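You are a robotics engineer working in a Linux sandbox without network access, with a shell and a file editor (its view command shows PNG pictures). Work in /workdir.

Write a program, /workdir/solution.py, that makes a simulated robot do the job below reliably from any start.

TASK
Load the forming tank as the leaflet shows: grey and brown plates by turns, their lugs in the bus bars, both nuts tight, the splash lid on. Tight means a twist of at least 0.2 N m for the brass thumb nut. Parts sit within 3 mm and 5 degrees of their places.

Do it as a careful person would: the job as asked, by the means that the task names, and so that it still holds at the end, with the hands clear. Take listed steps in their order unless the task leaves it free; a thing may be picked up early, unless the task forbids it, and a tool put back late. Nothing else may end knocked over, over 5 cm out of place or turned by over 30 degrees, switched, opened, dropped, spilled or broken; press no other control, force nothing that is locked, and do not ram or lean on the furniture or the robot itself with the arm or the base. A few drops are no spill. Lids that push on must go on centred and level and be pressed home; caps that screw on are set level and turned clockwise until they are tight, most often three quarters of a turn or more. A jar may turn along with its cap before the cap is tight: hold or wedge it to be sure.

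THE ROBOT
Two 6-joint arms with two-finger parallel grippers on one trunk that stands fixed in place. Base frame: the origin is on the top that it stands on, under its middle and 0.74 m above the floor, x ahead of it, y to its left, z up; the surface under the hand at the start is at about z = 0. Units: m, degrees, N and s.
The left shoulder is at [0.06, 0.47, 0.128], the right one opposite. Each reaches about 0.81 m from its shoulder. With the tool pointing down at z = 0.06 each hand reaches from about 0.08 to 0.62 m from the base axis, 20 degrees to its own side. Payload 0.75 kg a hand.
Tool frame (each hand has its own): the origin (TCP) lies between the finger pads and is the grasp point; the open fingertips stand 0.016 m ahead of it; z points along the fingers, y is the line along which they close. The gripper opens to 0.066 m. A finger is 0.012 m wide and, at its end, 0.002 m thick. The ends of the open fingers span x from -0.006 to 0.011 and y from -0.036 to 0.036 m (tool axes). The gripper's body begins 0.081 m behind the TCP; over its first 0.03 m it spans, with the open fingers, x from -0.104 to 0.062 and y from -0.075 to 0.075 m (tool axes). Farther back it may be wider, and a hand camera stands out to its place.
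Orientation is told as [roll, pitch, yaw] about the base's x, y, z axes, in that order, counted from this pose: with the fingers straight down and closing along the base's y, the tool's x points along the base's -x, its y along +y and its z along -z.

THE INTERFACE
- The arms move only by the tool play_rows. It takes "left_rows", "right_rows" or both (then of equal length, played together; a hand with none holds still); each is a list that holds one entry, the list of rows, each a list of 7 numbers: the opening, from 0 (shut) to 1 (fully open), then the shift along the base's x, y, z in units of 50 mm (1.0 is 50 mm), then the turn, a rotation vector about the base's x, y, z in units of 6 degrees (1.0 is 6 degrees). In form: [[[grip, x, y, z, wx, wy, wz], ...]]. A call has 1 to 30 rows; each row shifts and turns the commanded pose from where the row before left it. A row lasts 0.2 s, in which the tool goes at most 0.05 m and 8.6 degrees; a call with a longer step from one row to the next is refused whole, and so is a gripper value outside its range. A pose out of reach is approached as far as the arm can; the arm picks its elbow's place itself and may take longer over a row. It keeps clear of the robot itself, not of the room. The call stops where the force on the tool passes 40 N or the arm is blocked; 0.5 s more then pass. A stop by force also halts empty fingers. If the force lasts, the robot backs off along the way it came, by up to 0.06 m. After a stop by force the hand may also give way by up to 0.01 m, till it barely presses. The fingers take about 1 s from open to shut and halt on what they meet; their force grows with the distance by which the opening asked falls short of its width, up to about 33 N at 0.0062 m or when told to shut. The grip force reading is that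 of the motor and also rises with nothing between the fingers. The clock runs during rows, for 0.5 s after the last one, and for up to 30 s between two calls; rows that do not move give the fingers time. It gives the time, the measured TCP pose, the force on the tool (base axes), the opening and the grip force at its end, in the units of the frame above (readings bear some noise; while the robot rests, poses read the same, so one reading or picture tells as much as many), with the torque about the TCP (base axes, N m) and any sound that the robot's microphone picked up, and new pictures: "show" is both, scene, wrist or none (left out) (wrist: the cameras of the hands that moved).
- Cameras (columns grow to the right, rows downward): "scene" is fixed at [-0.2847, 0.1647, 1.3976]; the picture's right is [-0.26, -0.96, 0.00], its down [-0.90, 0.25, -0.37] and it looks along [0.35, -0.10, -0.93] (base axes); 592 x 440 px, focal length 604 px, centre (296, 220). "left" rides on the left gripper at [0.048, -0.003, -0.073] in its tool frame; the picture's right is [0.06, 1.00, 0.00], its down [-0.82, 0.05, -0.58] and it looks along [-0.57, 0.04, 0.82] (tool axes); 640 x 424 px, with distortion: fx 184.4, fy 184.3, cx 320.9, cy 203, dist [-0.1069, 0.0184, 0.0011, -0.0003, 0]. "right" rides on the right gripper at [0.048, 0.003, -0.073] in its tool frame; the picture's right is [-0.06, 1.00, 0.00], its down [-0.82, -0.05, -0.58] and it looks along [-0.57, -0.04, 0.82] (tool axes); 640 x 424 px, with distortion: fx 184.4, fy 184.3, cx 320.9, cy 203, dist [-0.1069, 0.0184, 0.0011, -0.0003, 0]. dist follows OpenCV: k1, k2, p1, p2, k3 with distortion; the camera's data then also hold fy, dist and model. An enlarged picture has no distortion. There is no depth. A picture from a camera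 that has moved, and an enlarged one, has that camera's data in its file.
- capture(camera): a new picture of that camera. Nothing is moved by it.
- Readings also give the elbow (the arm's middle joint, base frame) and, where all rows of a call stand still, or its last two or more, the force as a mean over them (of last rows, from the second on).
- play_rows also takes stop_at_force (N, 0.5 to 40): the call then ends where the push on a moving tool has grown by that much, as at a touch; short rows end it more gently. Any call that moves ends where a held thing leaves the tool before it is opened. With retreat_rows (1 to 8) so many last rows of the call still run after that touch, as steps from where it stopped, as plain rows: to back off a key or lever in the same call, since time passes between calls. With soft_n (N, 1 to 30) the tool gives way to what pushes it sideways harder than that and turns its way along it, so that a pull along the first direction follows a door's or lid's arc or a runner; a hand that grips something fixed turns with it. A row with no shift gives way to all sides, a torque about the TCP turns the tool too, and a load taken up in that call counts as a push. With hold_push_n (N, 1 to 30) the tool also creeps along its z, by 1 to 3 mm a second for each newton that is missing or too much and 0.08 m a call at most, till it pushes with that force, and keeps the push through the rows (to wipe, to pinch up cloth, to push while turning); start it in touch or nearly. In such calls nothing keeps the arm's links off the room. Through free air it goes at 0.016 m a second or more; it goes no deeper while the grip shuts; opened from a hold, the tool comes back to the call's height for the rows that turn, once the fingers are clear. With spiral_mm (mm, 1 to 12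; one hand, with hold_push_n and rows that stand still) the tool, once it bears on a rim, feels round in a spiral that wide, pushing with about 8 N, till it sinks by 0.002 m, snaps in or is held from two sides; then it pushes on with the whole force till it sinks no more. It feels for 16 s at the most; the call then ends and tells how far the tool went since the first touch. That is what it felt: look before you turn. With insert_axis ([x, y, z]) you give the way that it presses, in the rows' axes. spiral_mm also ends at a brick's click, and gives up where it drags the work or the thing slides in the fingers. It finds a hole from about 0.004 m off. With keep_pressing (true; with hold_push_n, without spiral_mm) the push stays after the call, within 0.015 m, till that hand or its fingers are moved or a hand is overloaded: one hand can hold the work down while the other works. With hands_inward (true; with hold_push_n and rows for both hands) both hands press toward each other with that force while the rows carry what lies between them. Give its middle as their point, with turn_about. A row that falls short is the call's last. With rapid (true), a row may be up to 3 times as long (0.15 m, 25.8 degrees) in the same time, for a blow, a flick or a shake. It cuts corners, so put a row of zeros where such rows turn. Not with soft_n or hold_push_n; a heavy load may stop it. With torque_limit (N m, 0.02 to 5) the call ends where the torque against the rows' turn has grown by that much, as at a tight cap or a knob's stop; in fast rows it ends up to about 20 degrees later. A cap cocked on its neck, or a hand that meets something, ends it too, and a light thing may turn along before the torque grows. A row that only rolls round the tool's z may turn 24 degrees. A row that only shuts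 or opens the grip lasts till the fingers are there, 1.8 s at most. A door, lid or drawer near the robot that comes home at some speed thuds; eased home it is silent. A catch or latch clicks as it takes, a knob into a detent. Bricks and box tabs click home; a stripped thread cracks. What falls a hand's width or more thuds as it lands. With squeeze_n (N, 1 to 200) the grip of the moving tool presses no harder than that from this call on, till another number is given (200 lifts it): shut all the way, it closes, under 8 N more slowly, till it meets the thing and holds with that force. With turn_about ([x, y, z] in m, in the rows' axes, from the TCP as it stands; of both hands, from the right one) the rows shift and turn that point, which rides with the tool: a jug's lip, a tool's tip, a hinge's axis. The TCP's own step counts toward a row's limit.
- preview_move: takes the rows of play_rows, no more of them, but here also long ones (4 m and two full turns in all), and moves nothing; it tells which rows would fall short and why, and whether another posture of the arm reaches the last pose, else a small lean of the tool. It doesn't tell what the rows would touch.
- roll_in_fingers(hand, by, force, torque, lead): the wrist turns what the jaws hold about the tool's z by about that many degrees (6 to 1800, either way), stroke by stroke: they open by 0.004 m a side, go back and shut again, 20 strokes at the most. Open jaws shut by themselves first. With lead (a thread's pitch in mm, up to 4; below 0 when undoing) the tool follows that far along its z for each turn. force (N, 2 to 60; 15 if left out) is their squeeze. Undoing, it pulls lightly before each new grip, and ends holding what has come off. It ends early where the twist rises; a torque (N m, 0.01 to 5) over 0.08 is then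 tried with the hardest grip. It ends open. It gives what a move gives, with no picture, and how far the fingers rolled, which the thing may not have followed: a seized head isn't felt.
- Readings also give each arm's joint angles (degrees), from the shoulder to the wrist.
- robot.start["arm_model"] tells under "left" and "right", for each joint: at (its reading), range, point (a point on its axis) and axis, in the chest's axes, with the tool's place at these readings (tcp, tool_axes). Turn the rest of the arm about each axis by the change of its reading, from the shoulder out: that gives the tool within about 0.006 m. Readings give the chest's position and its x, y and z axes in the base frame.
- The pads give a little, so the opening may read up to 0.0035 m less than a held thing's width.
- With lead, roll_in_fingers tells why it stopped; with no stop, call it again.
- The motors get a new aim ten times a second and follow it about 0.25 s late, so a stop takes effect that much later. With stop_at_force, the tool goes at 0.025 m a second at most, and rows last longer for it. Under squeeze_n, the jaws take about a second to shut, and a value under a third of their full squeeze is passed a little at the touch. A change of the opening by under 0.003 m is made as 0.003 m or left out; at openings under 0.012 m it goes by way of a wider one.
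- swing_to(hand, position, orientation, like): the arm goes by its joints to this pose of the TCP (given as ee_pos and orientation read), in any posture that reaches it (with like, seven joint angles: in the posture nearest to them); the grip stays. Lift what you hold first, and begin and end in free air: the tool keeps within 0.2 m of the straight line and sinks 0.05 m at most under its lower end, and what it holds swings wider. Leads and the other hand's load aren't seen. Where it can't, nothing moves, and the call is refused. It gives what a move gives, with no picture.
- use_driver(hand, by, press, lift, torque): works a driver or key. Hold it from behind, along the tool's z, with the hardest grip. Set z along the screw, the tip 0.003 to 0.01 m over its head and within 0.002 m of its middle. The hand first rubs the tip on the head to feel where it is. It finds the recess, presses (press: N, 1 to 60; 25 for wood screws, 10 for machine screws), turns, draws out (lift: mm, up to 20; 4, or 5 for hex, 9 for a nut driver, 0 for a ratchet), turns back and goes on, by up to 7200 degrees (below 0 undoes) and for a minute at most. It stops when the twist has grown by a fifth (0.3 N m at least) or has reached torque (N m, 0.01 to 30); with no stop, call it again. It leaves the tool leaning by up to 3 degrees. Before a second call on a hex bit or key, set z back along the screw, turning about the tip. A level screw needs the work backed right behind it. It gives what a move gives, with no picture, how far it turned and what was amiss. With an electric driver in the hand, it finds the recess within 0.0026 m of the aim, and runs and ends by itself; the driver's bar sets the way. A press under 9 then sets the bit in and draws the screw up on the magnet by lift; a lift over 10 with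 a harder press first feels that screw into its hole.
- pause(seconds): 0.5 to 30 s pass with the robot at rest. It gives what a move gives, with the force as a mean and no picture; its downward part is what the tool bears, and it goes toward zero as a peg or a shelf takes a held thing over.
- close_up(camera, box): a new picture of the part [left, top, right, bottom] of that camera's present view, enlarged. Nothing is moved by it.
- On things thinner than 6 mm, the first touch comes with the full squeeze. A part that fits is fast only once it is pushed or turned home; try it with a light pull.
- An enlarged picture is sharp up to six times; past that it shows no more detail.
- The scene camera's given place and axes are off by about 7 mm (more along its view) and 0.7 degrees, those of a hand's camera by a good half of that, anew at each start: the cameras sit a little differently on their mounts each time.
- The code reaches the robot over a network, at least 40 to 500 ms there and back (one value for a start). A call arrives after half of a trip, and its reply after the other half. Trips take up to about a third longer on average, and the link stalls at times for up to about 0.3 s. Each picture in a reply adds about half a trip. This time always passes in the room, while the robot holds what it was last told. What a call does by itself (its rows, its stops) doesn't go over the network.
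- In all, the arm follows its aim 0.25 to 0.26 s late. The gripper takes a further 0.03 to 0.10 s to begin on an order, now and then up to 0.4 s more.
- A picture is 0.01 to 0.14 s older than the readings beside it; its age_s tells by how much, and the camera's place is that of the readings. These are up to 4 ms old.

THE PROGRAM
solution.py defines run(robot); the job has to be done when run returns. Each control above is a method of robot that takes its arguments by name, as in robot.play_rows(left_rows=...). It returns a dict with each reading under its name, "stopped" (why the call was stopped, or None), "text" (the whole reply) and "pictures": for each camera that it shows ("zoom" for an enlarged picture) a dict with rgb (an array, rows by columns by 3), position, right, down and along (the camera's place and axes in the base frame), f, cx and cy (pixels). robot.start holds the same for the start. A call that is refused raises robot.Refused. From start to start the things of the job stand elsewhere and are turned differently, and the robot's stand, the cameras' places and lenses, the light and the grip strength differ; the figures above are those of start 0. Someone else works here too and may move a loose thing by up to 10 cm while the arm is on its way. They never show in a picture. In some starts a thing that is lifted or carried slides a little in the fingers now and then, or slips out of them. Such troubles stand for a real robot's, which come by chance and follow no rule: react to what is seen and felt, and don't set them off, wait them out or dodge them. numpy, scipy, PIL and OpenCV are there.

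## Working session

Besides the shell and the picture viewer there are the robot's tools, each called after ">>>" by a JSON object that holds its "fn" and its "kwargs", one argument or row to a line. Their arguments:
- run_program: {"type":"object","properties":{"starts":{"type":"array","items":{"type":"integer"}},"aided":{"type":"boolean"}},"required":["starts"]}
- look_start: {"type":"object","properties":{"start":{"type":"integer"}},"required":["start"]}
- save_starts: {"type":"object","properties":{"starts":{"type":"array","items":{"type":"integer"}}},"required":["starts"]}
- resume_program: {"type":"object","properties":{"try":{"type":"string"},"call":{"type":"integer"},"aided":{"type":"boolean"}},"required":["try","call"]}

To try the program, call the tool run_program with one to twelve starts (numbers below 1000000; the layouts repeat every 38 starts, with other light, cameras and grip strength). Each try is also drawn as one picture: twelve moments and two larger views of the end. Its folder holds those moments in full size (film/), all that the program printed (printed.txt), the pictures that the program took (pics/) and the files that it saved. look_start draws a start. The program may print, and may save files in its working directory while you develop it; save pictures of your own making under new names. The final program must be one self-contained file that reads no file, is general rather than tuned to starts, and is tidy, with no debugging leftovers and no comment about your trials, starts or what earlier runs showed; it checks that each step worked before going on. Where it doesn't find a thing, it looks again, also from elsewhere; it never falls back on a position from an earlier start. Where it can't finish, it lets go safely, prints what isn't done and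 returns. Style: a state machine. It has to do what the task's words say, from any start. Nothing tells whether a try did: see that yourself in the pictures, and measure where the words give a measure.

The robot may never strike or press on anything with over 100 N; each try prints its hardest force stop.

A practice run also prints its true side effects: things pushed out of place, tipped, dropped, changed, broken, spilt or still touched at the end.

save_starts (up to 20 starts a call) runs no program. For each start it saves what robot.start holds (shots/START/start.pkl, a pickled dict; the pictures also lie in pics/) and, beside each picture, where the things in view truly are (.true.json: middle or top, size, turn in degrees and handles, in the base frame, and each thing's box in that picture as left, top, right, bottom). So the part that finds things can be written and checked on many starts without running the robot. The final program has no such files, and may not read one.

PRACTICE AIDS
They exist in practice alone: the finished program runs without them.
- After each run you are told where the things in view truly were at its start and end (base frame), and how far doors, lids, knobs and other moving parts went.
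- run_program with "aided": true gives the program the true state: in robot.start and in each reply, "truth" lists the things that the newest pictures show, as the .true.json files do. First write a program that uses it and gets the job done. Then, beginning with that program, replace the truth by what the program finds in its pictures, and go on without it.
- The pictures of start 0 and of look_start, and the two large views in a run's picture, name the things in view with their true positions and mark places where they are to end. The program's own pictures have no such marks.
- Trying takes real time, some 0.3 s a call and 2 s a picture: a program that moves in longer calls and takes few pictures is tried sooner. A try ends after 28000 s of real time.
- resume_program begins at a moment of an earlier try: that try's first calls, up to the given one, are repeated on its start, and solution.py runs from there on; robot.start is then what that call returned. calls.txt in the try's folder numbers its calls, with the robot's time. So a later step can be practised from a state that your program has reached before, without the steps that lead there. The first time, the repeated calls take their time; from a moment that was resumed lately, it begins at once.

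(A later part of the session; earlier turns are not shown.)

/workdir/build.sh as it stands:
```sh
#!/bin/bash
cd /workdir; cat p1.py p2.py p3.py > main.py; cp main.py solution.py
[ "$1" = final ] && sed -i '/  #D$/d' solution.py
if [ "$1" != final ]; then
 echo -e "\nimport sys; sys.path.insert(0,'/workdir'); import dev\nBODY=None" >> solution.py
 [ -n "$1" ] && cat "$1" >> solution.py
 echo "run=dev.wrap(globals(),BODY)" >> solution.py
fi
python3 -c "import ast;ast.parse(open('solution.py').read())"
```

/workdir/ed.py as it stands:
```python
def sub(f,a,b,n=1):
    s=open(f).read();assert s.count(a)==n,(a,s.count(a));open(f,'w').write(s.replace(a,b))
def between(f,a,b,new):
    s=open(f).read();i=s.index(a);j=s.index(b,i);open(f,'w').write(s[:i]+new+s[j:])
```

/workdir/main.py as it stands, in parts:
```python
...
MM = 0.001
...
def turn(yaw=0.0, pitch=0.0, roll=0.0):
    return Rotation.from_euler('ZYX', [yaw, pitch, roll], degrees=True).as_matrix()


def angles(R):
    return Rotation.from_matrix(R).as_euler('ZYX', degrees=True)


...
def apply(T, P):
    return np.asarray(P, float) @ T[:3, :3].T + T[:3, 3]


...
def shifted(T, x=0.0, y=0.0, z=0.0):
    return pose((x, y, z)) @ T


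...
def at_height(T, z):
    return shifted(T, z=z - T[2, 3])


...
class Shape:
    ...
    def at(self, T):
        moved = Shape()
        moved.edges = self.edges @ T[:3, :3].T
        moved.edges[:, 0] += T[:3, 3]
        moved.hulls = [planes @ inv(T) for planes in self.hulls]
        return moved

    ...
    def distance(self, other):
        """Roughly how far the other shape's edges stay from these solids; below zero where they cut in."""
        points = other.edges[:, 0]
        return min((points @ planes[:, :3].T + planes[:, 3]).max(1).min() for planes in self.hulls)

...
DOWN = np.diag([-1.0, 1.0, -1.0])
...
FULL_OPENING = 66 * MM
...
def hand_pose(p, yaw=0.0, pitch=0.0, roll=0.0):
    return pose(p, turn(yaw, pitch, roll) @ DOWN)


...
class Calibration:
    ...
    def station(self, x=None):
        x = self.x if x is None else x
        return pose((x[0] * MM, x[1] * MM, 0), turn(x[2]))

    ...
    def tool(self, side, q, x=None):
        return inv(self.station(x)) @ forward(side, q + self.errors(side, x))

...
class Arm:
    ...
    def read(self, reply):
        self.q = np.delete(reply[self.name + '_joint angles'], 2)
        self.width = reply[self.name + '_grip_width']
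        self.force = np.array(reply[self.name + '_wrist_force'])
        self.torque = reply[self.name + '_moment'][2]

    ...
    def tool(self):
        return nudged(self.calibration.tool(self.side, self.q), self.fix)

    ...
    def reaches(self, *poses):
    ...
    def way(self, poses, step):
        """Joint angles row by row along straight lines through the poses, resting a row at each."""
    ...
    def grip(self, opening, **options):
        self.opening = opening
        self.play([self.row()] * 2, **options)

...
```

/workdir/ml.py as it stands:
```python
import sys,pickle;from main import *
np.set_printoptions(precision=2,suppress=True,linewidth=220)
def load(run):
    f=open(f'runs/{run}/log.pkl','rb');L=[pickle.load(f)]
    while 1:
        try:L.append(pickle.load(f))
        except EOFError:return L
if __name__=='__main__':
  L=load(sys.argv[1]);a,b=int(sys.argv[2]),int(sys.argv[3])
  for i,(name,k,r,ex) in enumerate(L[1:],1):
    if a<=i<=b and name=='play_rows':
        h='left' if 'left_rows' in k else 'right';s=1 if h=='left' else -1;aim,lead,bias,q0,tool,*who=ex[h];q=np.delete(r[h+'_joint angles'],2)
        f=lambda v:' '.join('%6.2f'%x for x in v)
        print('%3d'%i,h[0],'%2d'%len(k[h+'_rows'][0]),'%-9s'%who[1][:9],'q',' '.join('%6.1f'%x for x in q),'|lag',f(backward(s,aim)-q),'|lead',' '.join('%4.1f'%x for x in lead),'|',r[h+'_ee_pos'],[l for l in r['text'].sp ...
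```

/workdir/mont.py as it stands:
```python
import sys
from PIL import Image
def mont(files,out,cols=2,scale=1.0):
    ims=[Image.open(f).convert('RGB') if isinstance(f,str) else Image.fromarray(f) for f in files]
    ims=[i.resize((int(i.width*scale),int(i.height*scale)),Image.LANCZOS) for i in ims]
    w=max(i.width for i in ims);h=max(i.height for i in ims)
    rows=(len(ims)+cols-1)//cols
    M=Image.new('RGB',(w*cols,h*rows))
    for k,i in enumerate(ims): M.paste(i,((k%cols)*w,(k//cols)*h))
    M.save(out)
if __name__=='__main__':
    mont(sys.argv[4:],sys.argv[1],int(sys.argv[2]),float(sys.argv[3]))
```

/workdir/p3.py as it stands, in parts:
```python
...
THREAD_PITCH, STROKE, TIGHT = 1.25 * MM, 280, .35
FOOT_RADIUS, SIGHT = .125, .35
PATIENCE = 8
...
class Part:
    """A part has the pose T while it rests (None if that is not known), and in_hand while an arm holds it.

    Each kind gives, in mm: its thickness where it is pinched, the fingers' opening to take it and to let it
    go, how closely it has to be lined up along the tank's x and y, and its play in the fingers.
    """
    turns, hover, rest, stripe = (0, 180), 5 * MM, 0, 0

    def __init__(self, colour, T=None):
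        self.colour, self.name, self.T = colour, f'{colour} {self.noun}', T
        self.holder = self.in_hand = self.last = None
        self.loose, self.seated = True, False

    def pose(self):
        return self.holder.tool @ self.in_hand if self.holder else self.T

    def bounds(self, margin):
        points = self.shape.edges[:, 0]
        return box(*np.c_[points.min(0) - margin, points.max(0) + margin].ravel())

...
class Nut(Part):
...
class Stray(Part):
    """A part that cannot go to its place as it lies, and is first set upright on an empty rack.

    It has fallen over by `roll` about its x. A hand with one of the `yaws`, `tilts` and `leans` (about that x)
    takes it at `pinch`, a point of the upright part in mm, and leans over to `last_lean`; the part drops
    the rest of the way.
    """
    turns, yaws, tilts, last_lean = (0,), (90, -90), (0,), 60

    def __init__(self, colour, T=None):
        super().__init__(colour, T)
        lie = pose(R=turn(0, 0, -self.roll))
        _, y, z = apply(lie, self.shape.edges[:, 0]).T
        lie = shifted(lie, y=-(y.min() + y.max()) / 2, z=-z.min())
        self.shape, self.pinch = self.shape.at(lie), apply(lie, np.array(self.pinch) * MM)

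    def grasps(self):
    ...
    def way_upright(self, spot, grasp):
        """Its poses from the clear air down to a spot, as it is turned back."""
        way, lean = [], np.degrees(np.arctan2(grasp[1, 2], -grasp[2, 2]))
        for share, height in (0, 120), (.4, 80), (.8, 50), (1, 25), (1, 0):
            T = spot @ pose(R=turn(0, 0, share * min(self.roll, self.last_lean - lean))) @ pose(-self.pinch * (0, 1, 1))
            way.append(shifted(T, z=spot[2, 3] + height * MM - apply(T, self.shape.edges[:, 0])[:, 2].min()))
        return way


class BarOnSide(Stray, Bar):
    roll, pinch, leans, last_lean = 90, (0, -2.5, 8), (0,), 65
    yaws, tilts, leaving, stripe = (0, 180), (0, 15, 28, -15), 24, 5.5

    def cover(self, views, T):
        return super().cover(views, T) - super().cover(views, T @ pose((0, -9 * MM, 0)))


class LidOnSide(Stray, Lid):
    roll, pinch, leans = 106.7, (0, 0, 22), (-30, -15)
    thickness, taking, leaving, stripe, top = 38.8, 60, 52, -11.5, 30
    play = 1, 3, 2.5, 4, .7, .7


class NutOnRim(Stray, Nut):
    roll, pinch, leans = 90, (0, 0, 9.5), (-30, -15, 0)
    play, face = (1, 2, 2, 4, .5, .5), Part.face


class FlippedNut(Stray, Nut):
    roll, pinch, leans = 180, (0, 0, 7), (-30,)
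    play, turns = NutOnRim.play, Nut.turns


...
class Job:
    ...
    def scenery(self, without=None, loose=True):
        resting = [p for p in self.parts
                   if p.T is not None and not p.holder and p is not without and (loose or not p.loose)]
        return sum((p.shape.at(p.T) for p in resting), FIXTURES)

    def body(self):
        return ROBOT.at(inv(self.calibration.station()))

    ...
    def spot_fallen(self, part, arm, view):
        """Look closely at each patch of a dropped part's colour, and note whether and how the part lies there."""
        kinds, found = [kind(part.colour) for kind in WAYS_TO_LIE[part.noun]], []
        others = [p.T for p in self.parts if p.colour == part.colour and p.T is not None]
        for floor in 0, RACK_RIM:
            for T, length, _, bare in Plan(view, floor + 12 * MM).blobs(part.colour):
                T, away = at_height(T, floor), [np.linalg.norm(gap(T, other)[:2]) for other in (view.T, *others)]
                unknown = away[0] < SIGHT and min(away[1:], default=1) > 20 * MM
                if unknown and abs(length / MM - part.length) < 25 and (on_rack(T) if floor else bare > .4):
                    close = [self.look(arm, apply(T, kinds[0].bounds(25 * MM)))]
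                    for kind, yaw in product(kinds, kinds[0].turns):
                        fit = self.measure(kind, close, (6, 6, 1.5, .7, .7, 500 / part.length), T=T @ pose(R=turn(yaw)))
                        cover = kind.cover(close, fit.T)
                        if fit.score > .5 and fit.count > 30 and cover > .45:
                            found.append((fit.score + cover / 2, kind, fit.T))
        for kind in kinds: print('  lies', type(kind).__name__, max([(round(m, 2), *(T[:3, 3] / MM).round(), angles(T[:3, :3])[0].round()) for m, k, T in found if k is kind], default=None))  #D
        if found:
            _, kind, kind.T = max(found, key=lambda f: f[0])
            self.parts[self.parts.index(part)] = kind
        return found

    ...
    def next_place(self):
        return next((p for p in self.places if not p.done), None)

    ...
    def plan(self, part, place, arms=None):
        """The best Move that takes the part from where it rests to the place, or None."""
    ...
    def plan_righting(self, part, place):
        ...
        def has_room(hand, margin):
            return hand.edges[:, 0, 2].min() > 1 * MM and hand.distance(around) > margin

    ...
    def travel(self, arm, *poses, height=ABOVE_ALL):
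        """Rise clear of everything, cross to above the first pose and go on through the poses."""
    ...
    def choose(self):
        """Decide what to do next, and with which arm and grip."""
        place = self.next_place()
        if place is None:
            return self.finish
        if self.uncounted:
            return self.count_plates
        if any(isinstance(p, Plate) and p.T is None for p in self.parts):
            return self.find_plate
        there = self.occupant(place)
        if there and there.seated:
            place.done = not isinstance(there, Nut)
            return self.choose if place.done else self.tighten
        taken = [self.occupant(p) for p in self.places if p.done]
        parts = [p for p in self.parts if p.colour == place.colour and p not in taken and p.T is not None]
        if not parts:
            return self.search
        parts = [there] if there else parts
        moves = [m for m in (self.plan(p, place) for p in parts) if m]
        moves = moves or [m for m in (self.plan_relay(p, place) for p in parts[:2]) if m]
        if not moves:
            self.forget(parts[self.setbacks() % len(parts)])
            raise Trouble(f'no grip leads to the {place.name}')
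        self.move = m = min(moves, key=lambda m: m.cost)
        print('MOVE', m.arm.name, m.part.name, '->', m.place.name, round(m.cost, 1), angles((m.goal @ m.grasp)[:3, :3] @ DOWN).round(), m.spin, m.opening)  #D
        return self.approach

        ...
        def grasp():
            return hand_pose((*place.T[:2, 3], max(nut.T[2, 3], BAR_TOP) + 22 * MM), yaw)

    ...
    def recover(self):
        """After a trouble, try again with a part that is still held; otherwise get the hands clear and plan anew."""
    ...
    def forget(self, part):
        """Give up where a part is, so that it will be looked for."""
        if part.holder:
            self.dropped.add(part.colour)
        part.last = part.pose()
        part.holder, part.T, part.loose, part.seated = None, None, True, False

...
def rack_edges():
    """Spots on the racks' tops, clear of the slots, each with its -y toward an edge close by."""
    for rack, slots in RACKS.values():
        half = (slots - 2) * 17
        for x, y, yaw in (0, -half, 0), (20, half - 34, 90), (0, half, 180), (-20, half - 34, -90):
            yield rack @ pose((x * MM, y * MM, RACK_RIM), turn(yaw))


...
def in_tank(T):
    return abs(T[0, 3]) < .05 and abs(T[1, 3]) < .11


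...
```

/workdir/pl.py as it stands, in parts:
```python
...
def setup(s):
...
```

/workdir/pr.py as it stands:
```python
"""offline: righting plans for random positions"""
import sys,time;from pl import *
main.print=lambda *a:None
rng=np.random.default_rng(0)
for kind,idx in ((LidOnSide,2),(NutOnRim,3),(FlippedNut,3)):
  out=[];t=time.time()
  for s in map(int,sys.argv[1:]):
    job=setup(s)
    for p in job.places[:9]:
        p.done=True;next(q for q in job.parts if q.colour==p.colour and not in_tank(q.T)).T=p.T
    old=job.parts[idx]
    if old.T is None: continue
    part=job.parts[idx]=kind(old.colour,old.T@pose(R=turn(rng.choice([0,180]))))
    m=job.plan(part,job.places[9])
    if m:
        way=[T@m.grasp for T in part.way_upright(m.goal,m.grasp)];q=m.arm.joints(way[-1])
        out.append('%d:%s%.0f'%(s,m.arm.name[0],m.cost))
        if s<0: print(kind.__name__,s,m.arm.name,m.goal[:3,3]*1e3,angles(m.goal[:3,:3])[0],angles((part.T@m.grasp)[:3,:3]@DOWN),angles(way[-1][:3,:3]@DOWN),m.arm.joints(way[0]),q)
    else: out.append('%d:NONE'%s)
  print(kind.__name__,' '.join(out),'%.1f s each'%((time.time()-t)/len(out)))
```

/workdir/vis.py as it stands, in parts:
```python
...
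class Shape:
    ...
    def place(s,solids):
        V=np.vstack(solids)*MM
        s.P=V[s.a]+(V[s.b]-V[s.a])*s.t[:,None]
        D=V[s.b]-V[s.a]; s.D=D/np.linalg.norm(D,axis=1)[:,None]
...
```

View /workdir/v/a.png

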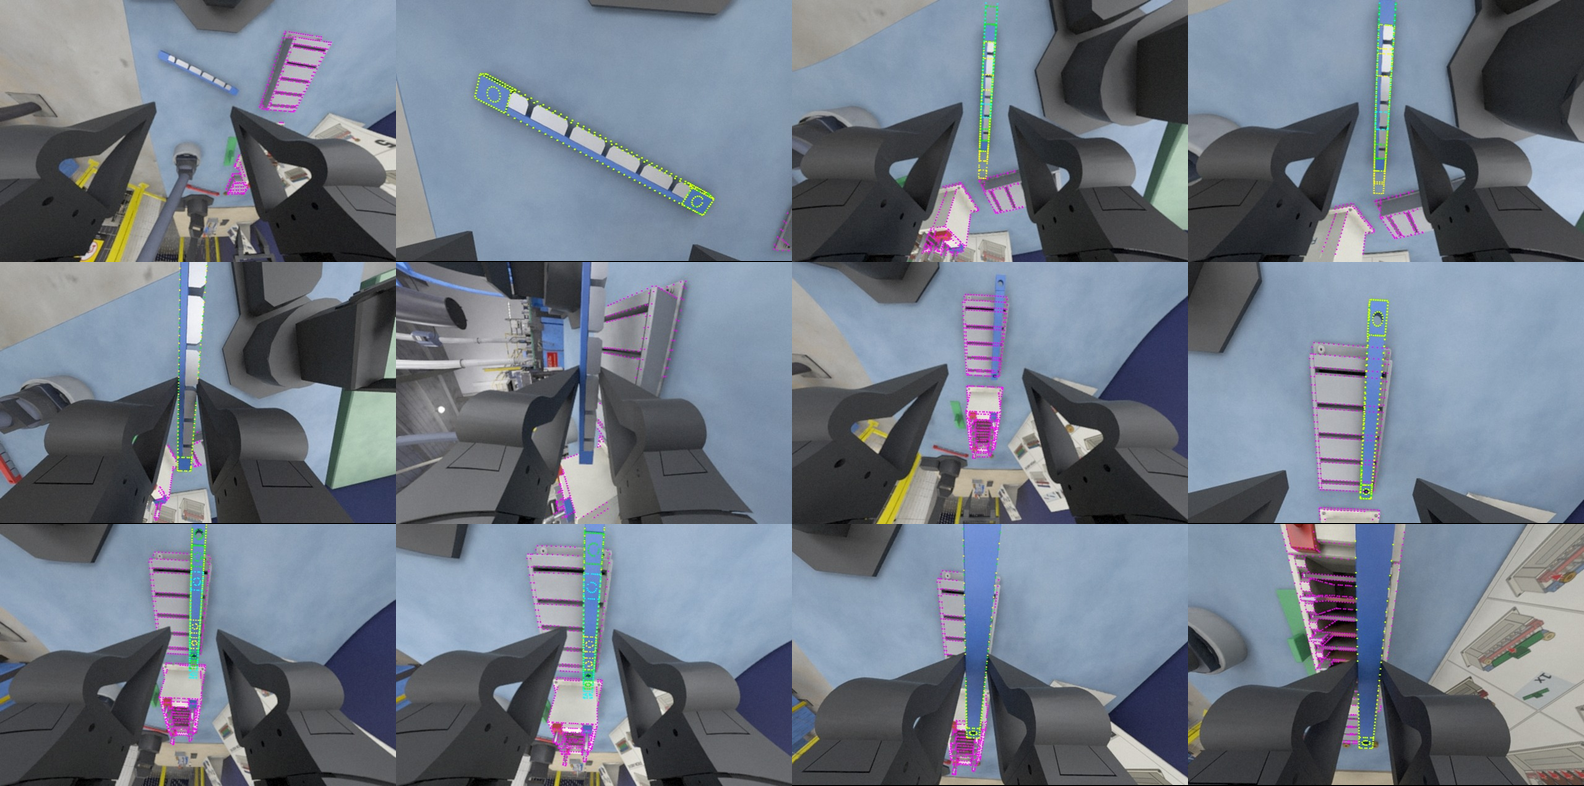

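```bash
cd /workdir; python3 - <<'E'
from ed import *
f='p3.py'
sub(f,'''    takes it at `pinch`, a point of the upright part in mm, and leans over to `last_lean`; the part drops
    the rest of the way.
    """
    turns, yaws, tilts, last_lean = (0,), (90, -90), (0,), 60
''','''    takes it at `pinch`, a point of the upright part in mm, and turns it back by `righting` at least; it
    drops the rest of the way.
    """
    turns, yaws, tilts = (0,), (90, -90), (0,)
''')
sub(f,'''        way, lean = [], np.degrees(np.arctan2(grasp[1, 2], -grasp[2, 2]))
''','''        way, lean = [], np.degrees(np.arctan2(grasp[1, 2], -grasp[2, 2]))
        angle = np.clip(STEEP_LEAN - lean, self.righting, self.roll)
''')
sub(f,"share * min(self.roll, self.last_lean - lean)","share * angle")
sub(f,"roll, pinch, leans, last_lean = 90, (0, -2.5, 8), (0,), 65","roll, righting, pinch, leans = 90, 65, (0, -2.5, 8), (0,)")
sub(f,"roll, pinch, leans = 106.7, (0, 0, 22), (-30, -15)","roll, righting, pinch, leans = 106.7, 73, (0, 0, 23), (-30, -15, 0)")
sub(f,"roll, pinch, leans = 90, (0, 0, 9.5), (-30, -15, 0)","roll, righting, pinch, leans = 90, 60, (0, 0, 9.5), (-30, -15, 0, 12)")
sub(f,"roll, pinch, leans = 180, (0, 0, 7), (-30,)","roll, righting, pinch, leans = 180, 90, (0, 0, 7), (-30,)")
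sub(f,"FOOT_RADIUS, SIGHT = .125, .35","FOOT_RADIUS, SIGHT, STEEP_LEAN = .125, .35, 60")
sub(f,"(0, -half, 0), (20, half - 34, 90), (0, half, 180), (-20, half - 34, -90)","(0, -half, 0), (10, half - 34, 90), (0, half, 180), (-10, half - 34, -90)")
E
cat > b12.py <<'E'
CK='/workdir/runs/030_start40/ck/0298_choose.pkl'
def BODY(job):
    job.dropped=set();rng=np.random.default_rng(SEED)
    for p in job.places[9:11]: p.done=True
    for which,spot,lean,z in DROPS:
        job.places[11].done=job.places[12].done=which==2
        job.troubles=[]
        def drive(st,until):
            while st and not until(st) and len(job.troubles)<7:
                try: st=st()
                except Trouble as e: print('Trouble',e);job.troubles.append(job.next_place());st=job.recover
            return st
        if which==3 and job.parts[4].T is not None: keep=job.parts.pop(4);keep.colour='other';job.parts.append(keep)
        st=drive(job.choose,lambda s:s==job.carry)
        if st!=job.carry: print('Not: gave up');return
        arm,part=job.move.arm,job.move.part
        yaw=angles(arm.tool[:3,:3]@DOWN)[0]
        T=hand_pose((*spot,z),yaw,*lean)
        if not arm.reaches(T): T=hand_pose((*spot,z),yaw,*(-np.array(lean)))
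        job.travel(arm,T);arm.grip(FULL_OPENING);job.forget(part);job.drive(arm,arm.tool@pose((0,0,-.03)))
        print('Done dropping',part.name,[(t['name'],t['centre'],t['yaw']) for t in job.robot.capture(camera='scene')['truth'] if part.noun in t['name']])
        job.recover()
    st=drive(job.choose,lambda s:s==job.carry);print('Done',st and st.__name__)
SEED=0
DROPS=[(3,(.03,-.38),(0,50),.09),(3,(.03,-.38),(55,0),.10),(3,(.03,-.38),(35,40),.13),(3,(.03,-.38),(0,58),.12)]
E
./build.sh b12.py; sed -i 's/((LidOnSide,2),/((LidOnSide,2),/' pr.py;  python3 pr.py $(seq 0 37) | head -2
```

```text
LidOnSide 0:l30 1:NONE 2:l89 3:NONE 4:NONE 5:r34 6:l44 7:l30 8:NONE 9:l27 10:NONE 11:l27 12:r30 13:r48 14:l28 15:r29 16:l30 17:l27 18:l30 19:r30 20:r30 21:r27 22:l33 23:NONE 24:NONE 25:r28 26:l27 27:NONE 28:l27 29:l30 30:r101 31:NONE 32:NONE 33:r27 34:NONE 35:l27 36:l36 37:NONE 0.2 s each
NutOnRim 0:r29 1:r28 2:r33 3:r33 4:r29 5:r91 6:r35 7:r32 8:r39 9:r32 10:r44 11:r29 12:r29 13:r33 14:r82 15:r77 16:r28 17:r69 18:r37 19:r30 20:r28 21:r32 22:NONE 23:r35 24:NONE 25:r35 26:r39 27:r33 28:r29 29:r29 30:NONE 31:r44 32:r36 33:r29 34:r28 35:r33 36:r32 37:r29 0.3 s each
```

>>> {"fn": "resume_program", "kwargs": {
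  "try": "030_start40",
  "call": 298,
  "aided": true
}}

```text
start 40: the program ran to its end; ended at 662 s after 124 calls; force stops 0; side effects: ft nut is still touched; picture: runs/033_start40/film.png
truly, at the start (base frame, m): small negative plate middle [0.255, 0.306, 0.058], turned -90.0 degrees; small negative plate middle [0.255, 0.275, 0.058], turned 90.0 degrees; small negative plate middle [0.255, 0.238, 0.058], turned -90.0 degrees; small negative plate middle [0.255, 0.204, 0.058], turned 90.0 degrees; small negative plate middle [0.255, 0.173, 0.058], turned -90.0 degrees; small positive plate middle [0.255, -0.221, 0.058], turned -90.0 degrees; small positive plate middle [0.255, -0.252, 0.058], turned 90.0 degrees; small positive plate middle [0.255, -0.289, 0.058], turned -90.0 degrees; small positive plate middle [0.255, -0.323, 0.058], turned 90.0 degrees; red bus bar middle [0.152, -0.306, 0.008], turned -105.0 degrees; blue bus bar middle [0.082, 0.225, 0.008], turned 32.0 degrees; splash lid middle [0.135, 0.041, 0.02], turned -88.0 degrees; brass thumb nut middle [0.354, -0.4, 0.008], turned 47.0 degrees; brass thumb nut middle [0.291, -0.388, 0.008], turned 4.0 degrees; tank leaflet middle [0.474, -0.081, 0.133], turned -86.0 degrees
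truly, at the end (base frame, m): small negative plate middle [0.26, -0.02, 0.06], turned -90.0 degrees; small negative plate middle [0.261, 0.044, 0.06], turned -90.0 degrees; small negative plate middle [0.26, -0.052, 0.06], turned -90.0 degrees; small negative plate middle [0.26, 0.011, 0.06], turned -90.0 degrees; small negative plate middle [0.26, -0.084, 0.06], turned -90.0 degrees; small positive plate middle [0.261, -0.036, 0.06], turned 90.0 degrees; small positive plate middle [0.261, -0.004, 0.06], turned 90.0 degrees; small positive plate middle [0.26, -0.068, 0.06], turned 90.0 degrees; small positive plate middle [0.26, 0.028, 0.06], turned 90.0 degrees; red bus bar middle [0.152, -0.306, 0.008], turned -105.0 degrees; blue bus bar middle [0.082, 0.225, 0.008], turned 32.0 degrees; splash lid middle [0.135, 0.041, 0.02], turned -88.0 degrees; brass thumb nut middle [0.41, -0.46, 0.154], turned -74.0 degrees; brass thumb nut middle [0.177, -0.429, 0.008], turned 49.0 degrees; tank leaflet middle [0.474, -0.081, 0.133], turned -86.0 degrees
[17 471s] Done dropping brass nut [('brass thumb nut', [0.359, -0.279, 0.008], -79.0), ('brass thumb nut', [0.291, -0.388, 0.008], 4.0)]
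[39 507s] Done dropping brass nut [('brass thumb nut', [0.359, -0.279, 0.008], -79.0), ('brass thumb nut', [0.269, -0.415, 0.008], 24.0)]
[45 513s] Trouble no grip leads to the nut on the blue bar
[65 554s] Done dropping brass nut [('brass thumb nut', [0.359, -0.279, 0.008], -79.0), ('brass thumb nut', [0.177, -0.429, 0.008], 49.0)]
[107 632s] Done dropping brass nut [('brass thumb nut', [0.41, -0.461, 0.008], -75.0), ('brass thumb nut', [0.177, -0.429, 0.008], 49.0)]
[124 662s] Done carry
real 294 s, in calls 239 s, cpu 57 s, calls 124, cal [258.19 -18.8   -0.22   0.19  -0.83   0.46  -0.35   0.33   1.09  -1.31  -0.55   0.56   2.9    0.19   4.38]
```

```bash
cd /workdir; sed -i "s/max(\[(round(m, 2), \*(T\[:3, 3\] \/ MM).round(), angles(T\[:3, :3\])\[0\].round()) for m, k, T in found if k is kind\], default=None)/np.array(max([(round(m, 2), *(T[:3, 3] \/ MM).round(), angles(T[:3, :3])[0].round()) for m, k, T in found if k is kind], default=0))/" p3.py; R=runs/033_start40; cat $R/log.txt | sed 's/np.float64//g' | grep -v "confirm\|detour" | cut -c1-130; python3 mont.py v/a.png 4 0.5 $(grep "measure<spot_fallen" $R/fits.txt | awk '{print $1}' | uniq | while read n; do printf "$R/pics/%03d_zoom.png " $((n)); done | tr ' ' '\n' | head -0) $(grep "measure<spot_fallen" $R/fits.txt | awk '{print $1}' | uniq | while read n; do printf "$R/fits/%04d.jpg " $n; done); ls $R/pics/*.png | sed 's/.*\///' | tr '\n' ' '
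```

```text
[0 448s] MOVE right brass nut -> nut on the blue bar 9.2 [ 60. -15.   0.] 180 44
[10 462s] grip 0.0247 [-1.  -0.7 -1.3 -0.1  0.3 -0.1] [-0.7 -0.1  3.9]
[13 465s] lifted 0.93 [-0.6 -0.2 -2.8  0.   0.2 -0. ]
[17 471s] Done dropping brass nut [('brass thumb nut', [0.359, -0.279, 0.008], -79.0), ('brass thumb nut', [0.291, -0.388, 0.008],
[23 477s]   lies Nut ((1.42), (31.0), (-366.0), (-0.0), (154.0))
[23 477s]   lies NutOnRim None
[23 477s]   lies FlippedNut ((1.27), (98.0), (-259.0), (-0.0), (116.0))
[23 477s] MOVE right brass nut -> nut on the blue bar 9.4 [ 60. -15.   0.] 0 44
[31 496s] grip 0.0232 [ 0.7 -0.9 -0.7 -0.1  0.  -0.4] [0.1 0.  5. ]
[34 499s] lifted 0.92 [-1.3 -0.  -0.4 -0.   0.2 -0. ]
[39 507s] Done dropping brass nut [('brass thumb nut', [0.359, -0.279, 0.008], -79.0), ('brass thumb nut', [0.269, -0.415, 0.008],
[45 513s]   lies Nut ((1.25), (8.0), (-393.0), (-2.0), (175.0))
[45 513s]   lies NutOnRim None
[45 513s]   lies FlippedNut ((1.27), (98.0), (-257.0), (-1.0), (69.0))
[45 513s] Trouble no grip leads to the nut on the blue bar
[50 524s]   lies Nut ((1.37), (9.0), (-394.0), (-0.0), (154.0))
[50 524s]   lies NutOnRim None
[50 524s]   lies FlippedNut ((1.2), (98.0), (-259.0), (-1.0), (147.0))
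[50 524s] MOVE right brass nut -> nut on the blue bar 9.6 [ 60. -15.   0.] 90 44
[58 545s] grip 0.0232 [-0.1 -0.  -1.1  0.1  0.1 -0.1] [3.2 1.7 2.3]
[61 548s] lifted 0.9 [-1.4 -0.2 -2.5 -0.  -0.1  0. ]
[65 554s] Done dropping brass nut [('brass thumb nut', [0.359, -0.279, 0.008], -79.0), ('brass thumb nut', [0.177, -0.429, 0.008],
[71 561s]   lies Nut ((1.27), (97.0), (-260.0), (-1.0), (93.0))
[71 561s]   lies NutOnRim None
[71 561s]   lies FlippedNut ((1.29), (98.0), (-259.0), (-0.0), (154.0))
[71 561s] MOVE right brass nut -> nut on the blue bar 36.4 [-180.  -30.   -0.] 180 44
[78 582s] grip 0.0251 [-0.1 -0.4  0.7 -0.1 -0.2 -0.1] [1.3 2.2 3.7]
[81 585s] lifted 0.8 [-0.1 -0.2 -0.2 -1.3  0.1  0. ]
[85 597s] set down [ 0.3 -0.4  0.1  0.1 -0.   0. ] [0.  0.7 1.6] [ 91.2   3.  151.4 -78.   61.9 -33.9]
[93 608s]   lies Nut ((1.34), (-36.0), (-248.0), (35.0), (120.0))
[93 608s]   lies NutOnRim None
[93 608s]   lies FlippedNut None
[93 608s] MOVE right brass nut -> nut on the blue bar 9.0 [ 60. -15.   0.] 180 44
[100 623s] grip 0.0247 [-0.5 -0.   1.   0.   0.2  0.2] [ 0.1 -0.3  7.5]
[103 626s] lifted 0.94 [-0.4 -0.2  1.1  0.  -0.1  0. ]
[107 632s] Done dropping brass nut [('brass thumb nut', [0.41, -0.461, 0.008], -75.0), ('brass thumb nut', [0.177, -0.429, 0.008],
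[113 638s]   lies Nut ((1.4), (151.0), (-440.0), (-0.0), (89.0))
[113 638s]   lies NutOnRim None
[113 638s]   lies FlippedNut ((1.22), (-82.0), (-410.0), (1.0), (-86.0))
[113 638s] MOVE right brass nut -> nut on the blue bar 8.6 [ 60. -15.   0.] 30 44
[121 659s] grip 0.0251 [-0.4  0.4  0.1  0.  -0.1  0.3] [-2.7 -0.2  4.6]
[124 662s] lifted 0.9 [-0.9 -0.1 -3.3 -0.  -0.3  0. ]
[124 662s] Done carry
334_zoom.png 339_right.png 341_right.png 348_zoom.png 352_scene.png 356_right.png 357_zoom.png 358_zoom.png 360_right.png 362_right.png 370_zoom.png 375_scene.png 379_right.png 380_zoom.png 381_zoom.png 384_right.png 385_zoom.png 386_zoom.png 389_right.png 391_right.png 398_zoom.png 402_scene.png 406_right.png 407_zoom.png 408_zoom.png 410_right.png 412_right.png 419_zoom.png 422_right.png 430_right.png 431_zoom.png 434_right.png 436_right.png 442_zoom.png 446_scene.png 450_right.png 451_zoom.png 452_zoom.png 454_right.png 456_right.png 463_zoom.png 
```

View /workdir/v/a.png

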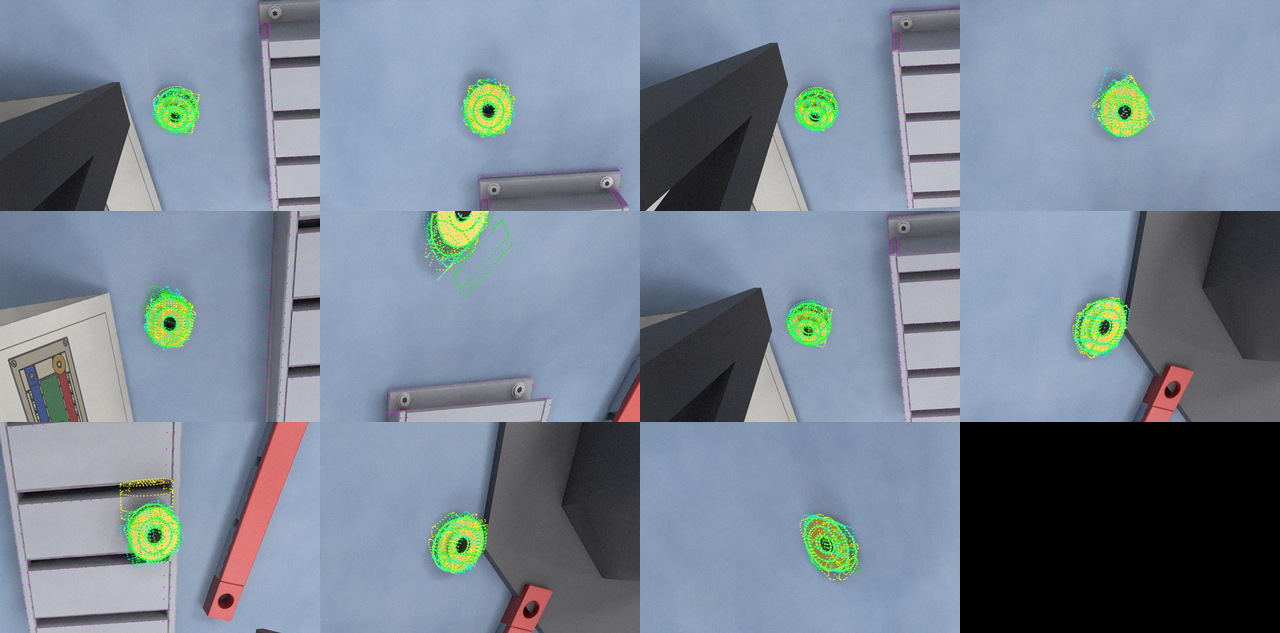

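```bash
cd /workdir; python3 - <<'E'
from PIL import Image
import mont,numpy as np
P='runs/033_start40/pics/'
ims=[]
for n in (357,358,380,381,385,407,408,431,451,452):
    a=np.array(Image.open(P+'%d_zoom.png'%n).convert('RGB')).astype(float)
    m=(a[...,0]>1.6*a[...,2])&(a[...,1]>1.3*a[...,2]);y,x=[int(np.median(v)) for v in np.nonzero(m)]
    x=min(max(x,90),550);y=min(max(y,90),334)
    ims.append((255*(a[y-90:y+90,x-90:x+90]/255)**.7).astype('uint8'))
mont.mont(ims,'v/a.png',5,1.6)
E
grep "measure<spot_fallen" runs/033_start40/fits.txt | awk '{gsub(/[\[\]]/,"",$4); n[$1]++; k=int((n[$1]-1)/12); if($4>m[$1,k]) m[$1,k]=$4; ids[$1]=1} END{for(i in ids) print i, m[i,0], m[i,1], m[i,2]}' | sort -n
```

```text
22 0.76 0.39 0.77
23 0.92 0.23 0.44
44 0.68 0.41 0.77
45 0.75 0.29 0.54
49 0.69 0.29 0.7
50 0.87 0.37 0.64
70 0.77 0.39 0.79
71 0.72 0.31 0.74
93 0.84 0.37 0.45
112 0.76 0.32 0.72
113 0.9 0.33 0.57
```

View /workdir/v/a.png

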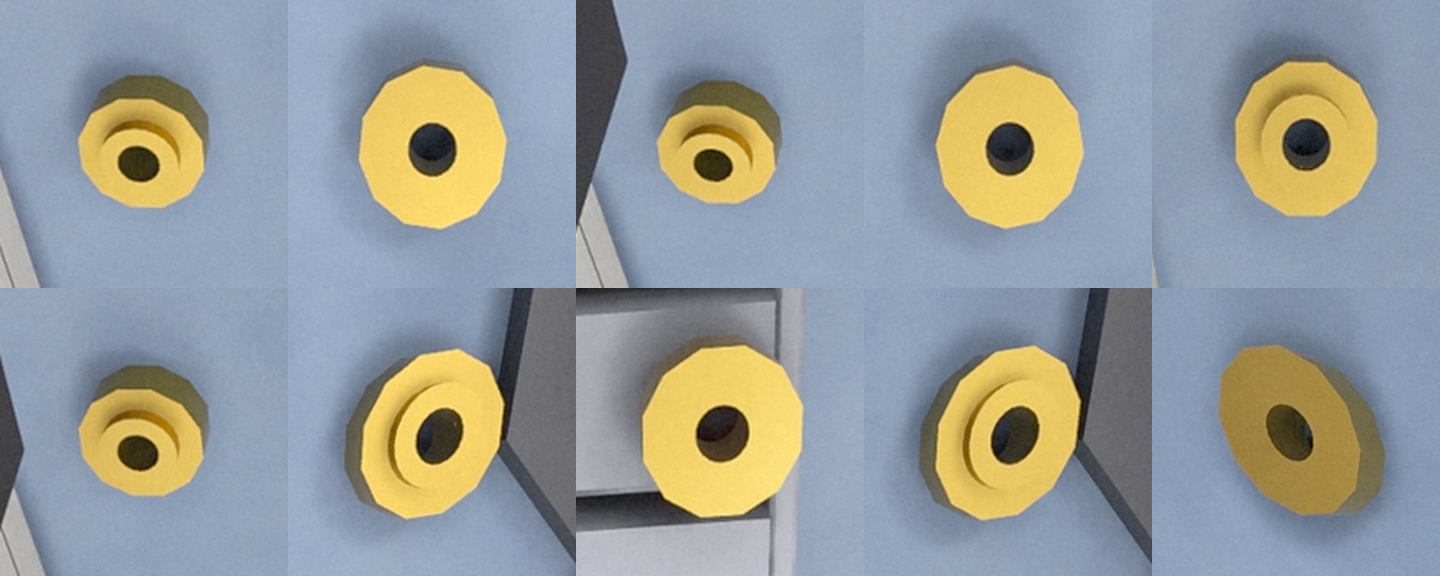

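```bash
cd /workdir; python3 - <<'E'
from ed import *
f='p3.py'
sub(f,"turns, hover, rest, stripe = (0, 180), 5 * MM, 0, 0","turns, hover, rest, stripe, head_start = (0, 180), 5 * MM, 0, 0, 0")
sub(f,'''class FlippedNut(Stray, Nut):
''','''class FlippedNut(Stray, Nut):
    """It shows all the edges of an upright nut and those of its boss too, hence the head start in a comparison."""
''')
sub(f,"play, turns = NutOnRim.play, Nut.turns","play, turns, head_start = NutOnRim.play, Nut.turns, .12")
sub(f,"found.append((fit.score + cover / 2, kind, fit.T))","found.append((fit.score + cover / 2 + kind.head_start, kind, at_height(fit.T, floor)))")
sub(f,"hand.edges[:, 0, 2].min() > 1 * MM and","hand.edges[:, 0, 2].min() > 0 and")
s=open('b12.py').read()
s=s.replace("        if which==3 and job.parts[4].T is not None: keep=job.parts.pop(4);keep.colour='other';job.parts.append(keep)\n","        if which==3: job.failed_picks=[(a,job.parts[4].T@g) for a in job.arms for g in []]\n")
s=s[:s.index('DROPS=[')]+"DROPS=[(2,(-.13,.05),(0,50),.09),(2,(-.14,.0),(0,-55),.10),(2,(-.14,.05),(20,55),.10)]\n"
s=s.replace("if not arm.reaches(T): T=","if not arm.reaches(T): print('Not reachable');T=")
open('b12.py','w').write(s)
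E
./build.sh b12.py
```

```text
(no output)
```

>>> {"fn": "resume_program", "kwargs": {
  "try": "030_start40",
  "call": 298,
  "aided": true
}}

```text
start 40: the program ran to its end; ended at 514 s after 46 calls; force stops 0; side effects: none; picture: runs/034_start40/film.png
truly, at the start (base frame, m): small negative plate middle [0.255, 0.306, 0.058], turned -90.0 degrees; small negative plate middle [0.255, 0.275, 0.058], turned 90.0 degrees; small negative plate middle [0.255, 0.238, 0.058], turned -90.0 degrees; small negative plate middle [0.255, 0.204, 0.058], turned 90.0 degrees; small negative plate middle [0.255, 0.173, 0.058], turned -90.0 degrees; small positive plate middle [0.255, -0.221, 0.058], turned -90.0 degrees; small positive plate middle [0.255, -0.252, 0.058], turned 90.0 degrees; small positive plate middle [0.255, -0.289, 0.058], turned -90.0 degrees; small positive plate middle [0.255, -0.323, 0.058], turned 90.0 degrees; red bus bar middle [0.152, -0.306, 0.008], turned -105.0 degrees; blue bus bar middle [0.082, 0.225, 0.008], turned 32.0 degrees; splash lid middle [0.135, 0.041, 0.02], turned -88.0 degrees; brass thumb nut middle [0.354, -0.4, 0.008], turned 47.0 degrees; brass thumb nut middle [0.291, -0.388, 0.008], turned 4.0 degrees; tank leaflet middle [0.474, -0.081, 0.133], turned -86.0 degrees
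truly, at the end (base frame, m): small negative plate middle [0.26, -0.02, 0.06], turned -90.0 degrees; small negative plate middle [0.261, 0.044, 0.06], turned -90.0 degrees; small negative plate middle [0.26, -0.052, 0.06], turned -90.0 degrees; small negative plate middle [0.26, 0.011, 0.06], turned -90.0 degrees; small negative plate middle [0.26, -0.084, 0.06], turned -90.0 degrees; small positive plate middle [0.261, -0.036, 0.06], turned 90.0 degrees; small positive plate middle [0.261, -0.004, 0.06], turned 90.0 degrees; small positive plate middle [0.26, -0.068, 0.06], turned 90.0 degrees; small positive plate middle [0.261, 0.028, 0.06], turned 90.0 degrees; red bus bar middle [0.152, -0.306, 0.008], turned -105.0 degrees; blue bus bar middle [0.082, 0.225, 0.008], turned 32.0 degrees; splash lid middle [0.074, 0.034, 0.011], turned -91.0 degrees; brass thumb nut middle [0.354, -0.4, 0.008], turned 47.0 degrees; brass thumb nut middle [0.291, -0.388, 0.008], turned 4.0 degrees; tank leaflet middle [0.474, -0.081, 0.133], turned -86.0 degrees
[16 471s] Done dropping green lid [('splash lid', [0.074, 0.034, 0.011], -91.0)]
[22 478s] Trouble no grip leads to the splash lid
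[26 484s] Trouble no grip leads to the splash lid
[30 490s] Trouble no grip leads to the splash lid
[34 496s] Trouble no grip leads to the splash lid
[38 502s] Trouble no grip leads to the splash lid
[42 507s] Trouble no grip leads to the splash lid
[46 513s] Trouble no grip leads to the splash lid
[46 513s] Not: gave up
real 67 s, in calls 55 s, cpu 13 s, calls 46, cal [259.01 -18.81  -0.21  -0.16  -0.55   0.3   -0.07   0.17   0.9   -1.18  -0.48   0.46   2.6    0.37   4.43]
```

```bash
cd /workdir; R=runs/034_start40; cat $R/log.txt | sed 's/np.float64//g' | grep -v "confirm\|detour" | cut -c1-130 | head -12; ls $R/pics/*.png | sed 's/.*\///' | tr '\n' ' '; python3 mont.py v/a.png 3 0.8 $R/fits/0021.jpg $R/fits/0022.jpg $R/film/11*.png
```

```text
[0 448s] MOVE right green lid -> splash lid 1.4 [90.  0.  0.] 0 32
[9 462s] grip 0.0106 [-0.6 -0.3  0.1 -0.  -0.  -0. ] [0.1 3.6 5.7]
[12 465s] lifted 0.81 [-0.6 -0.1 -0.2 -0.1  0.2  0.3]
[16 471s] Done dropping green lid [('splash lid', [0.074, 0.034, 0.011], -91.0)]
[22 478s]   lies Lid 0
[22 478s]   lies LidOnSide [   1.33 -185.     53.      0.     89.  ]
[22 478s] Trouble no grip leads to the splash lid
[26 484s]   lies Lid 0
[26 484s]   lies LidOnSide [   1.32 -186.     53.      0.     89.  ]
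[26 484s] Trouble no grip leads to the splash lid
[30 490s]   lies Lid 0
[30 490s]   lies LidOnSide [   1.33 -186.     53.      0.     89.  ]
335_zoom.png 339_right.png 341_right.png 347_zoom.png 352_scene.png 357_left.png 358_zoom.png 361_left.png 362_zoom.png 365_left.png 366_zoom.png 369_left.png 370_zoom.png 374_left.png 375_zoom.png 378_left.png 379_zoom.png 382_left.png 383_zoom.png 
```

View /workdir/v/a.png

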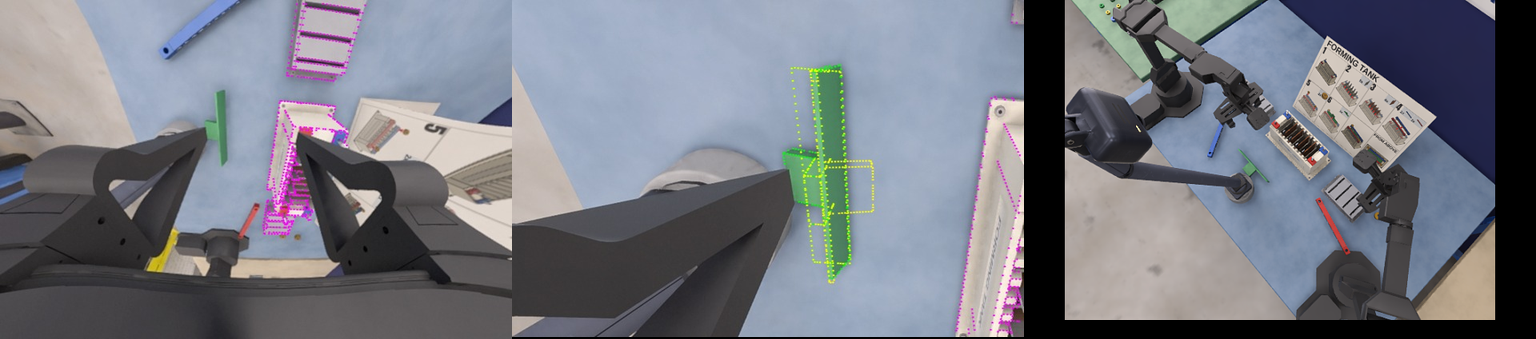

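```bash
cd /workdir; sed -i 's/^DROPS=.*/DROPS=[(2,(-.09,.09),(0,55),.08),(2,(-.14,-.12),(0,-58),.08),(2,(-.14,.12),(0,58),.08)]/' b12.py; ./build.sh b12.py
```

```text
(no output)
```

>>> {"fn": "resume_program", "kwargs": {
  "try": "030_start40",
  "call": 298,
  "aided": true
}}

```text
start 40: the program ran to its end; ended at 538 s after 55 calls; force stops 1, the hardest at 45 N; side effects: ft lid is still touched; picture: runs/035_start40/film.png
truly, at the start (base frame, m): small negative plate middle [0.255, 0.306, 0.058], turned -90.0 degrees; small negative plate middle [0.255, 0.275, 0.058], turned 90.0 degrees; small negative plate middle [0.255, 0.238, 0.058], turned -90.0 degrees; small negative plate middle [0.255, 0.204, 0.058], turned 90.0 degrees; small negative plate middle [0.255, 0.173, 0.058], turned -90.0 degrees; small positive plate middle [0.255, -0.221, 0.058], turned -90.0 degrees; small positive plate middle [0.255, -0.252, 0.058], turned 90.0 degrees; small positive plate middle [0.255, -0.289, 0.058], turned -90.0 degrees; small positive plate middle [0.255, -0.323, 0.058], turned 90.0 degrees; red bus bar middle [0.152, -0.306, 0.008], turned -105.0 degrees; blue bus bar middle [0.082, 0.225, 0.008], turned 32.0 degrees; splash lid middle [0.135, 0.041, 0.02], turned -88.0 degrees; brass thumb nut middle [0.354, -0.4, 0.008], turned 47.0 degrees; brass thumb nut middle [0.291, -0.388, 0.008], turned 4.0 degrees; tank leaflet middle [0.474, -0.081, 0.133], turned -86.0 degrees
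truly, at the end (base frame, m): small negative plate middle [0.26, -0.02, 0.06], turned -90.0 degrees; small negative plate middle [0.261, 0.044, 0.06], turned -90.0 degrees; small negative plate middle [0.26, -0.052, 0.06], turned -90.0 degrees; small negative plate middle [0.26, 0.011, 0.06], turned -90.0 degrees; small negative plate middle [0.26, -0.084, 0.06], turned -90.0 degrees; small positive plate middle [0.261, -0.036, 0.06], turned 90.0 degrees; small positive plate middle [0.261, -0.004, 0.06], turned 90.0 degrees; small positive plate middle [0.26, -0.068, 0.06], turned 90.0 degrees; small positive plate middle [0.26, 0.028, 0.06], turned 90.0 degrees; red bus bar middle [0.152, -0.306, 0.008], turned -105.0 degrees; blue bus bar middle [0.082, 0.225, 0.008], turned 32.0 degrees; splash lid middle [0.106, 0.111, 0.128], turned -115.0 degrees; brass thumb nut middle [0.354, -0.4, 0.008], turned 47.0 degrees; brass thumb nut middle [0.291, -0.388, 0.008], turned 4.0 degrees; tank leaflet middle [0.474, -0.081, 0.133], turned -86.0 degrees
[12 465s] Not reachable
[16 471s] Done dropping green lid [('splash lid', [0.168, 0.06, 0.02], -109.0)]
[39 511s] Done dropping green lid [('splash lid', [0.153, -0.16, 0.02], -113.0)]
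  STOPPED 55 play_rows stopped in row 13 (right hand): the force on the tool passed its limit at 45 N (the readings are from after the stop); the commanded pose is now the m
Traceback (most recent call last):
  File "/workdir/dev.py", line 77, in run
    (body or G['Job'].run)(job)
    ~~~~~~~~~~~~~~~~~~~~~~^^^^^
  File "solution.py", line 1689, in BODY
    job.travel(arm,T);arm.grip(FULL_OPENING);job.forget(part);job.drive(arm,arm.tool@pose((0,0,-.03)))
    ~~~~~~~~~~^^^^^^^
  File "solution.py", line 1222, in travel
    self.drive(arm, *detour, cross, *poses)
    ~~~~~~~~~~^^^^^^^^^^^^^^^^^^^^^^^^^^^^^
  File "solution.py", line 1208, in drive
    raise Trouble(f'the {arm.name} arm was stopped on its way')
<run_path>.Trouble: the right arm was stopped on its way
real 118 s, in calls 105 s, cpu 14 s, calls 55, cal [258.66 -18.8   -0.22   0.13  -0.65   0.39  -0.32   0.24   1.05  -1.16  -0.61   0.58   2.7    0.27   4.51]
```

```bash
cd /workdir; cat mv.py | head -30; python3 - <<'E'
from ed import *
f='p3.py'
sub(f,"class NutOnRim(Stray, Nut):",'''class CrampedLid(Stray, Lid):
    """Upright, but too close to something tall for the usual grip."""
    roll, righting, pinch, leans = 0, 0, (0, 0, 30), (0, 15, -15, 30, -30)
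    thickness, taking, leaving, play = LidOnSide.thickness, 60, 52, LidOnSide.play


class NutOnRim(Stray, Nut):''')
sub(f,'''        if not moves:
            self.forget(parts''','''        if not moves and type(parts[0]) is Lid:
            self.parts[self.parts.index(parts[0])] = CrampedLid(place.colour, parts[0].T)
            return self.choose
        if not moves:
            self.forget(parts''')
E
./build.sh; cat > mc.py <<'E'
"""offline: plans after a random displacement"""
import sys,time;from pl import *
main.print=lambda *a:None
rng=np.random.default_rng(int(sys.argv[1]))
res={}
for s in range(38):
  for idx,pi in ((0,9),(1,10),(3,11),(2,13)):
    job=setup(s)
    for p in job.places[:pi]:
        q=next(q for q in job.parts[::-1] if q.colour==p.colour and (q.T is None or not in_tank(q.T)));p.done=True;q.T=p.T;q.loose=False
    part=job.parts[idx]
    if part.T is None: continue
    T0=part.T;n=0
    for k in range(30):
        a=rng.uniform(0,6.283);r=rng.uniform(.05,.1)
        T=shifted(T0,r*np.cos(a),r*np.sin(a))@pose(R=turn(rng.uniform(-30,30)))
        part.T=T;sh=part.shape.at(T)
        if (job.scenery(part)+job.body()+job.leaflet).distance(sh)<.012 or apply(job.calibration.station()@T,part.bounds(0))[:,0].min()<-.12: continue
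        m=job.plan(part,job.places[pi]);how='ok' if m else 'none'
        if not m and idx==2:
            c=job.parts[2]=CrampedLid('green',T);how='cramped' if job.plan(c,job.places[pi]) else 'none';job.parts[2]=part
        res.setdefault(part.name,[]).append(how)
        if how=='none': print(s,part.name,(T[:2,3]*1e3).round(),angles(T[:3,:3])[0].round(),'base',((job.calibration.station()@T)[:2,3]*1e3).round())
        n+=1
        if n==3: break
import collections
for k,v in res.items(): print(k,collections.Counter(v))
E
export OMP_NUM_THREADS=1 OPENBLAS_NUM_THREADS=1; (timeout 560 python3 mc.py 1 > ws1.log 2>&1 &  timeout 560 python3 mc.py 2 > ws2.log 2>&1; wait); cat ws1.log; tail -4 ws2.log
```

```text
import sys,glob,numpy as np
from ml import load
# when did loose things move relative to the hand?
for d in sorted(sum((glob.glob(f'runs/{r}_*') for r in sys.argv[1:]),[])):
    L=load(d[5:]);last={};pos={};t=0
    for i,(name,k,r,ex) in enumerate(L[1:],1):
        for h in('left','right'):
            if r.get(h+'_ee_pos'): pos[h]=np.array(r[h+'_ee_pos'])
        t=r.get('t') or t
        tr=r.get('truth') or []
        if name=='play_rows': continue
        for key in('blue bus','red bus','splash','brass'):
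            P=[(np.array(x['centre']),x['yaw']) for x in tr if key in x['name'] and x['centre'][2]<.025]
            for p,yaw in P:
                old=last.setdefault(key,[])
                if len(old)<(2 if key=='brass' else 1) and all(np.linalg.norm(p-o[0])>.02 for o in old): old.append([p,yaw,i,t]);continue
                h=min(pos,key=lambda h:np.linalg.norm(pos[h]-p))
                o=min(old,key=lambda o:np.linalg.norm(p-o[0])+(1 if any(np.linalg.norm(q-o[0])<.003 for q,_ in P if q is not p) else 0))
                v=p-o[0]
                if np.linalg.norm(v)>.004:
                    c,s=np.cos(np.radians(o[1])),np.sin(np.radians(o[1]))
                    print(d[5:],key,'calls',o[2],i,'t',o[3],t,'along %.0f across %.0f'%((v[0]*c+v[1]*s)*1e3,(-v[0]*s+v[1]*c)*1e3),'dyaw',yaw-o[1],ex[h][6],'hand z %.0f'%(pos[h][2]*1e3))
                o[:]=p,yaw,i,t
blue bar Counter({'ok': 114})
red bar Counter({'ok': 114})
brass nut Counter({'ok': 114})
green lid Counter({'ok': 114})
blue bar Counter({'ok': 114})
red bar Counter({'ok': 114})
brass nut Counter({'ok': 114})
green lid Counter({'ok': 114})
```

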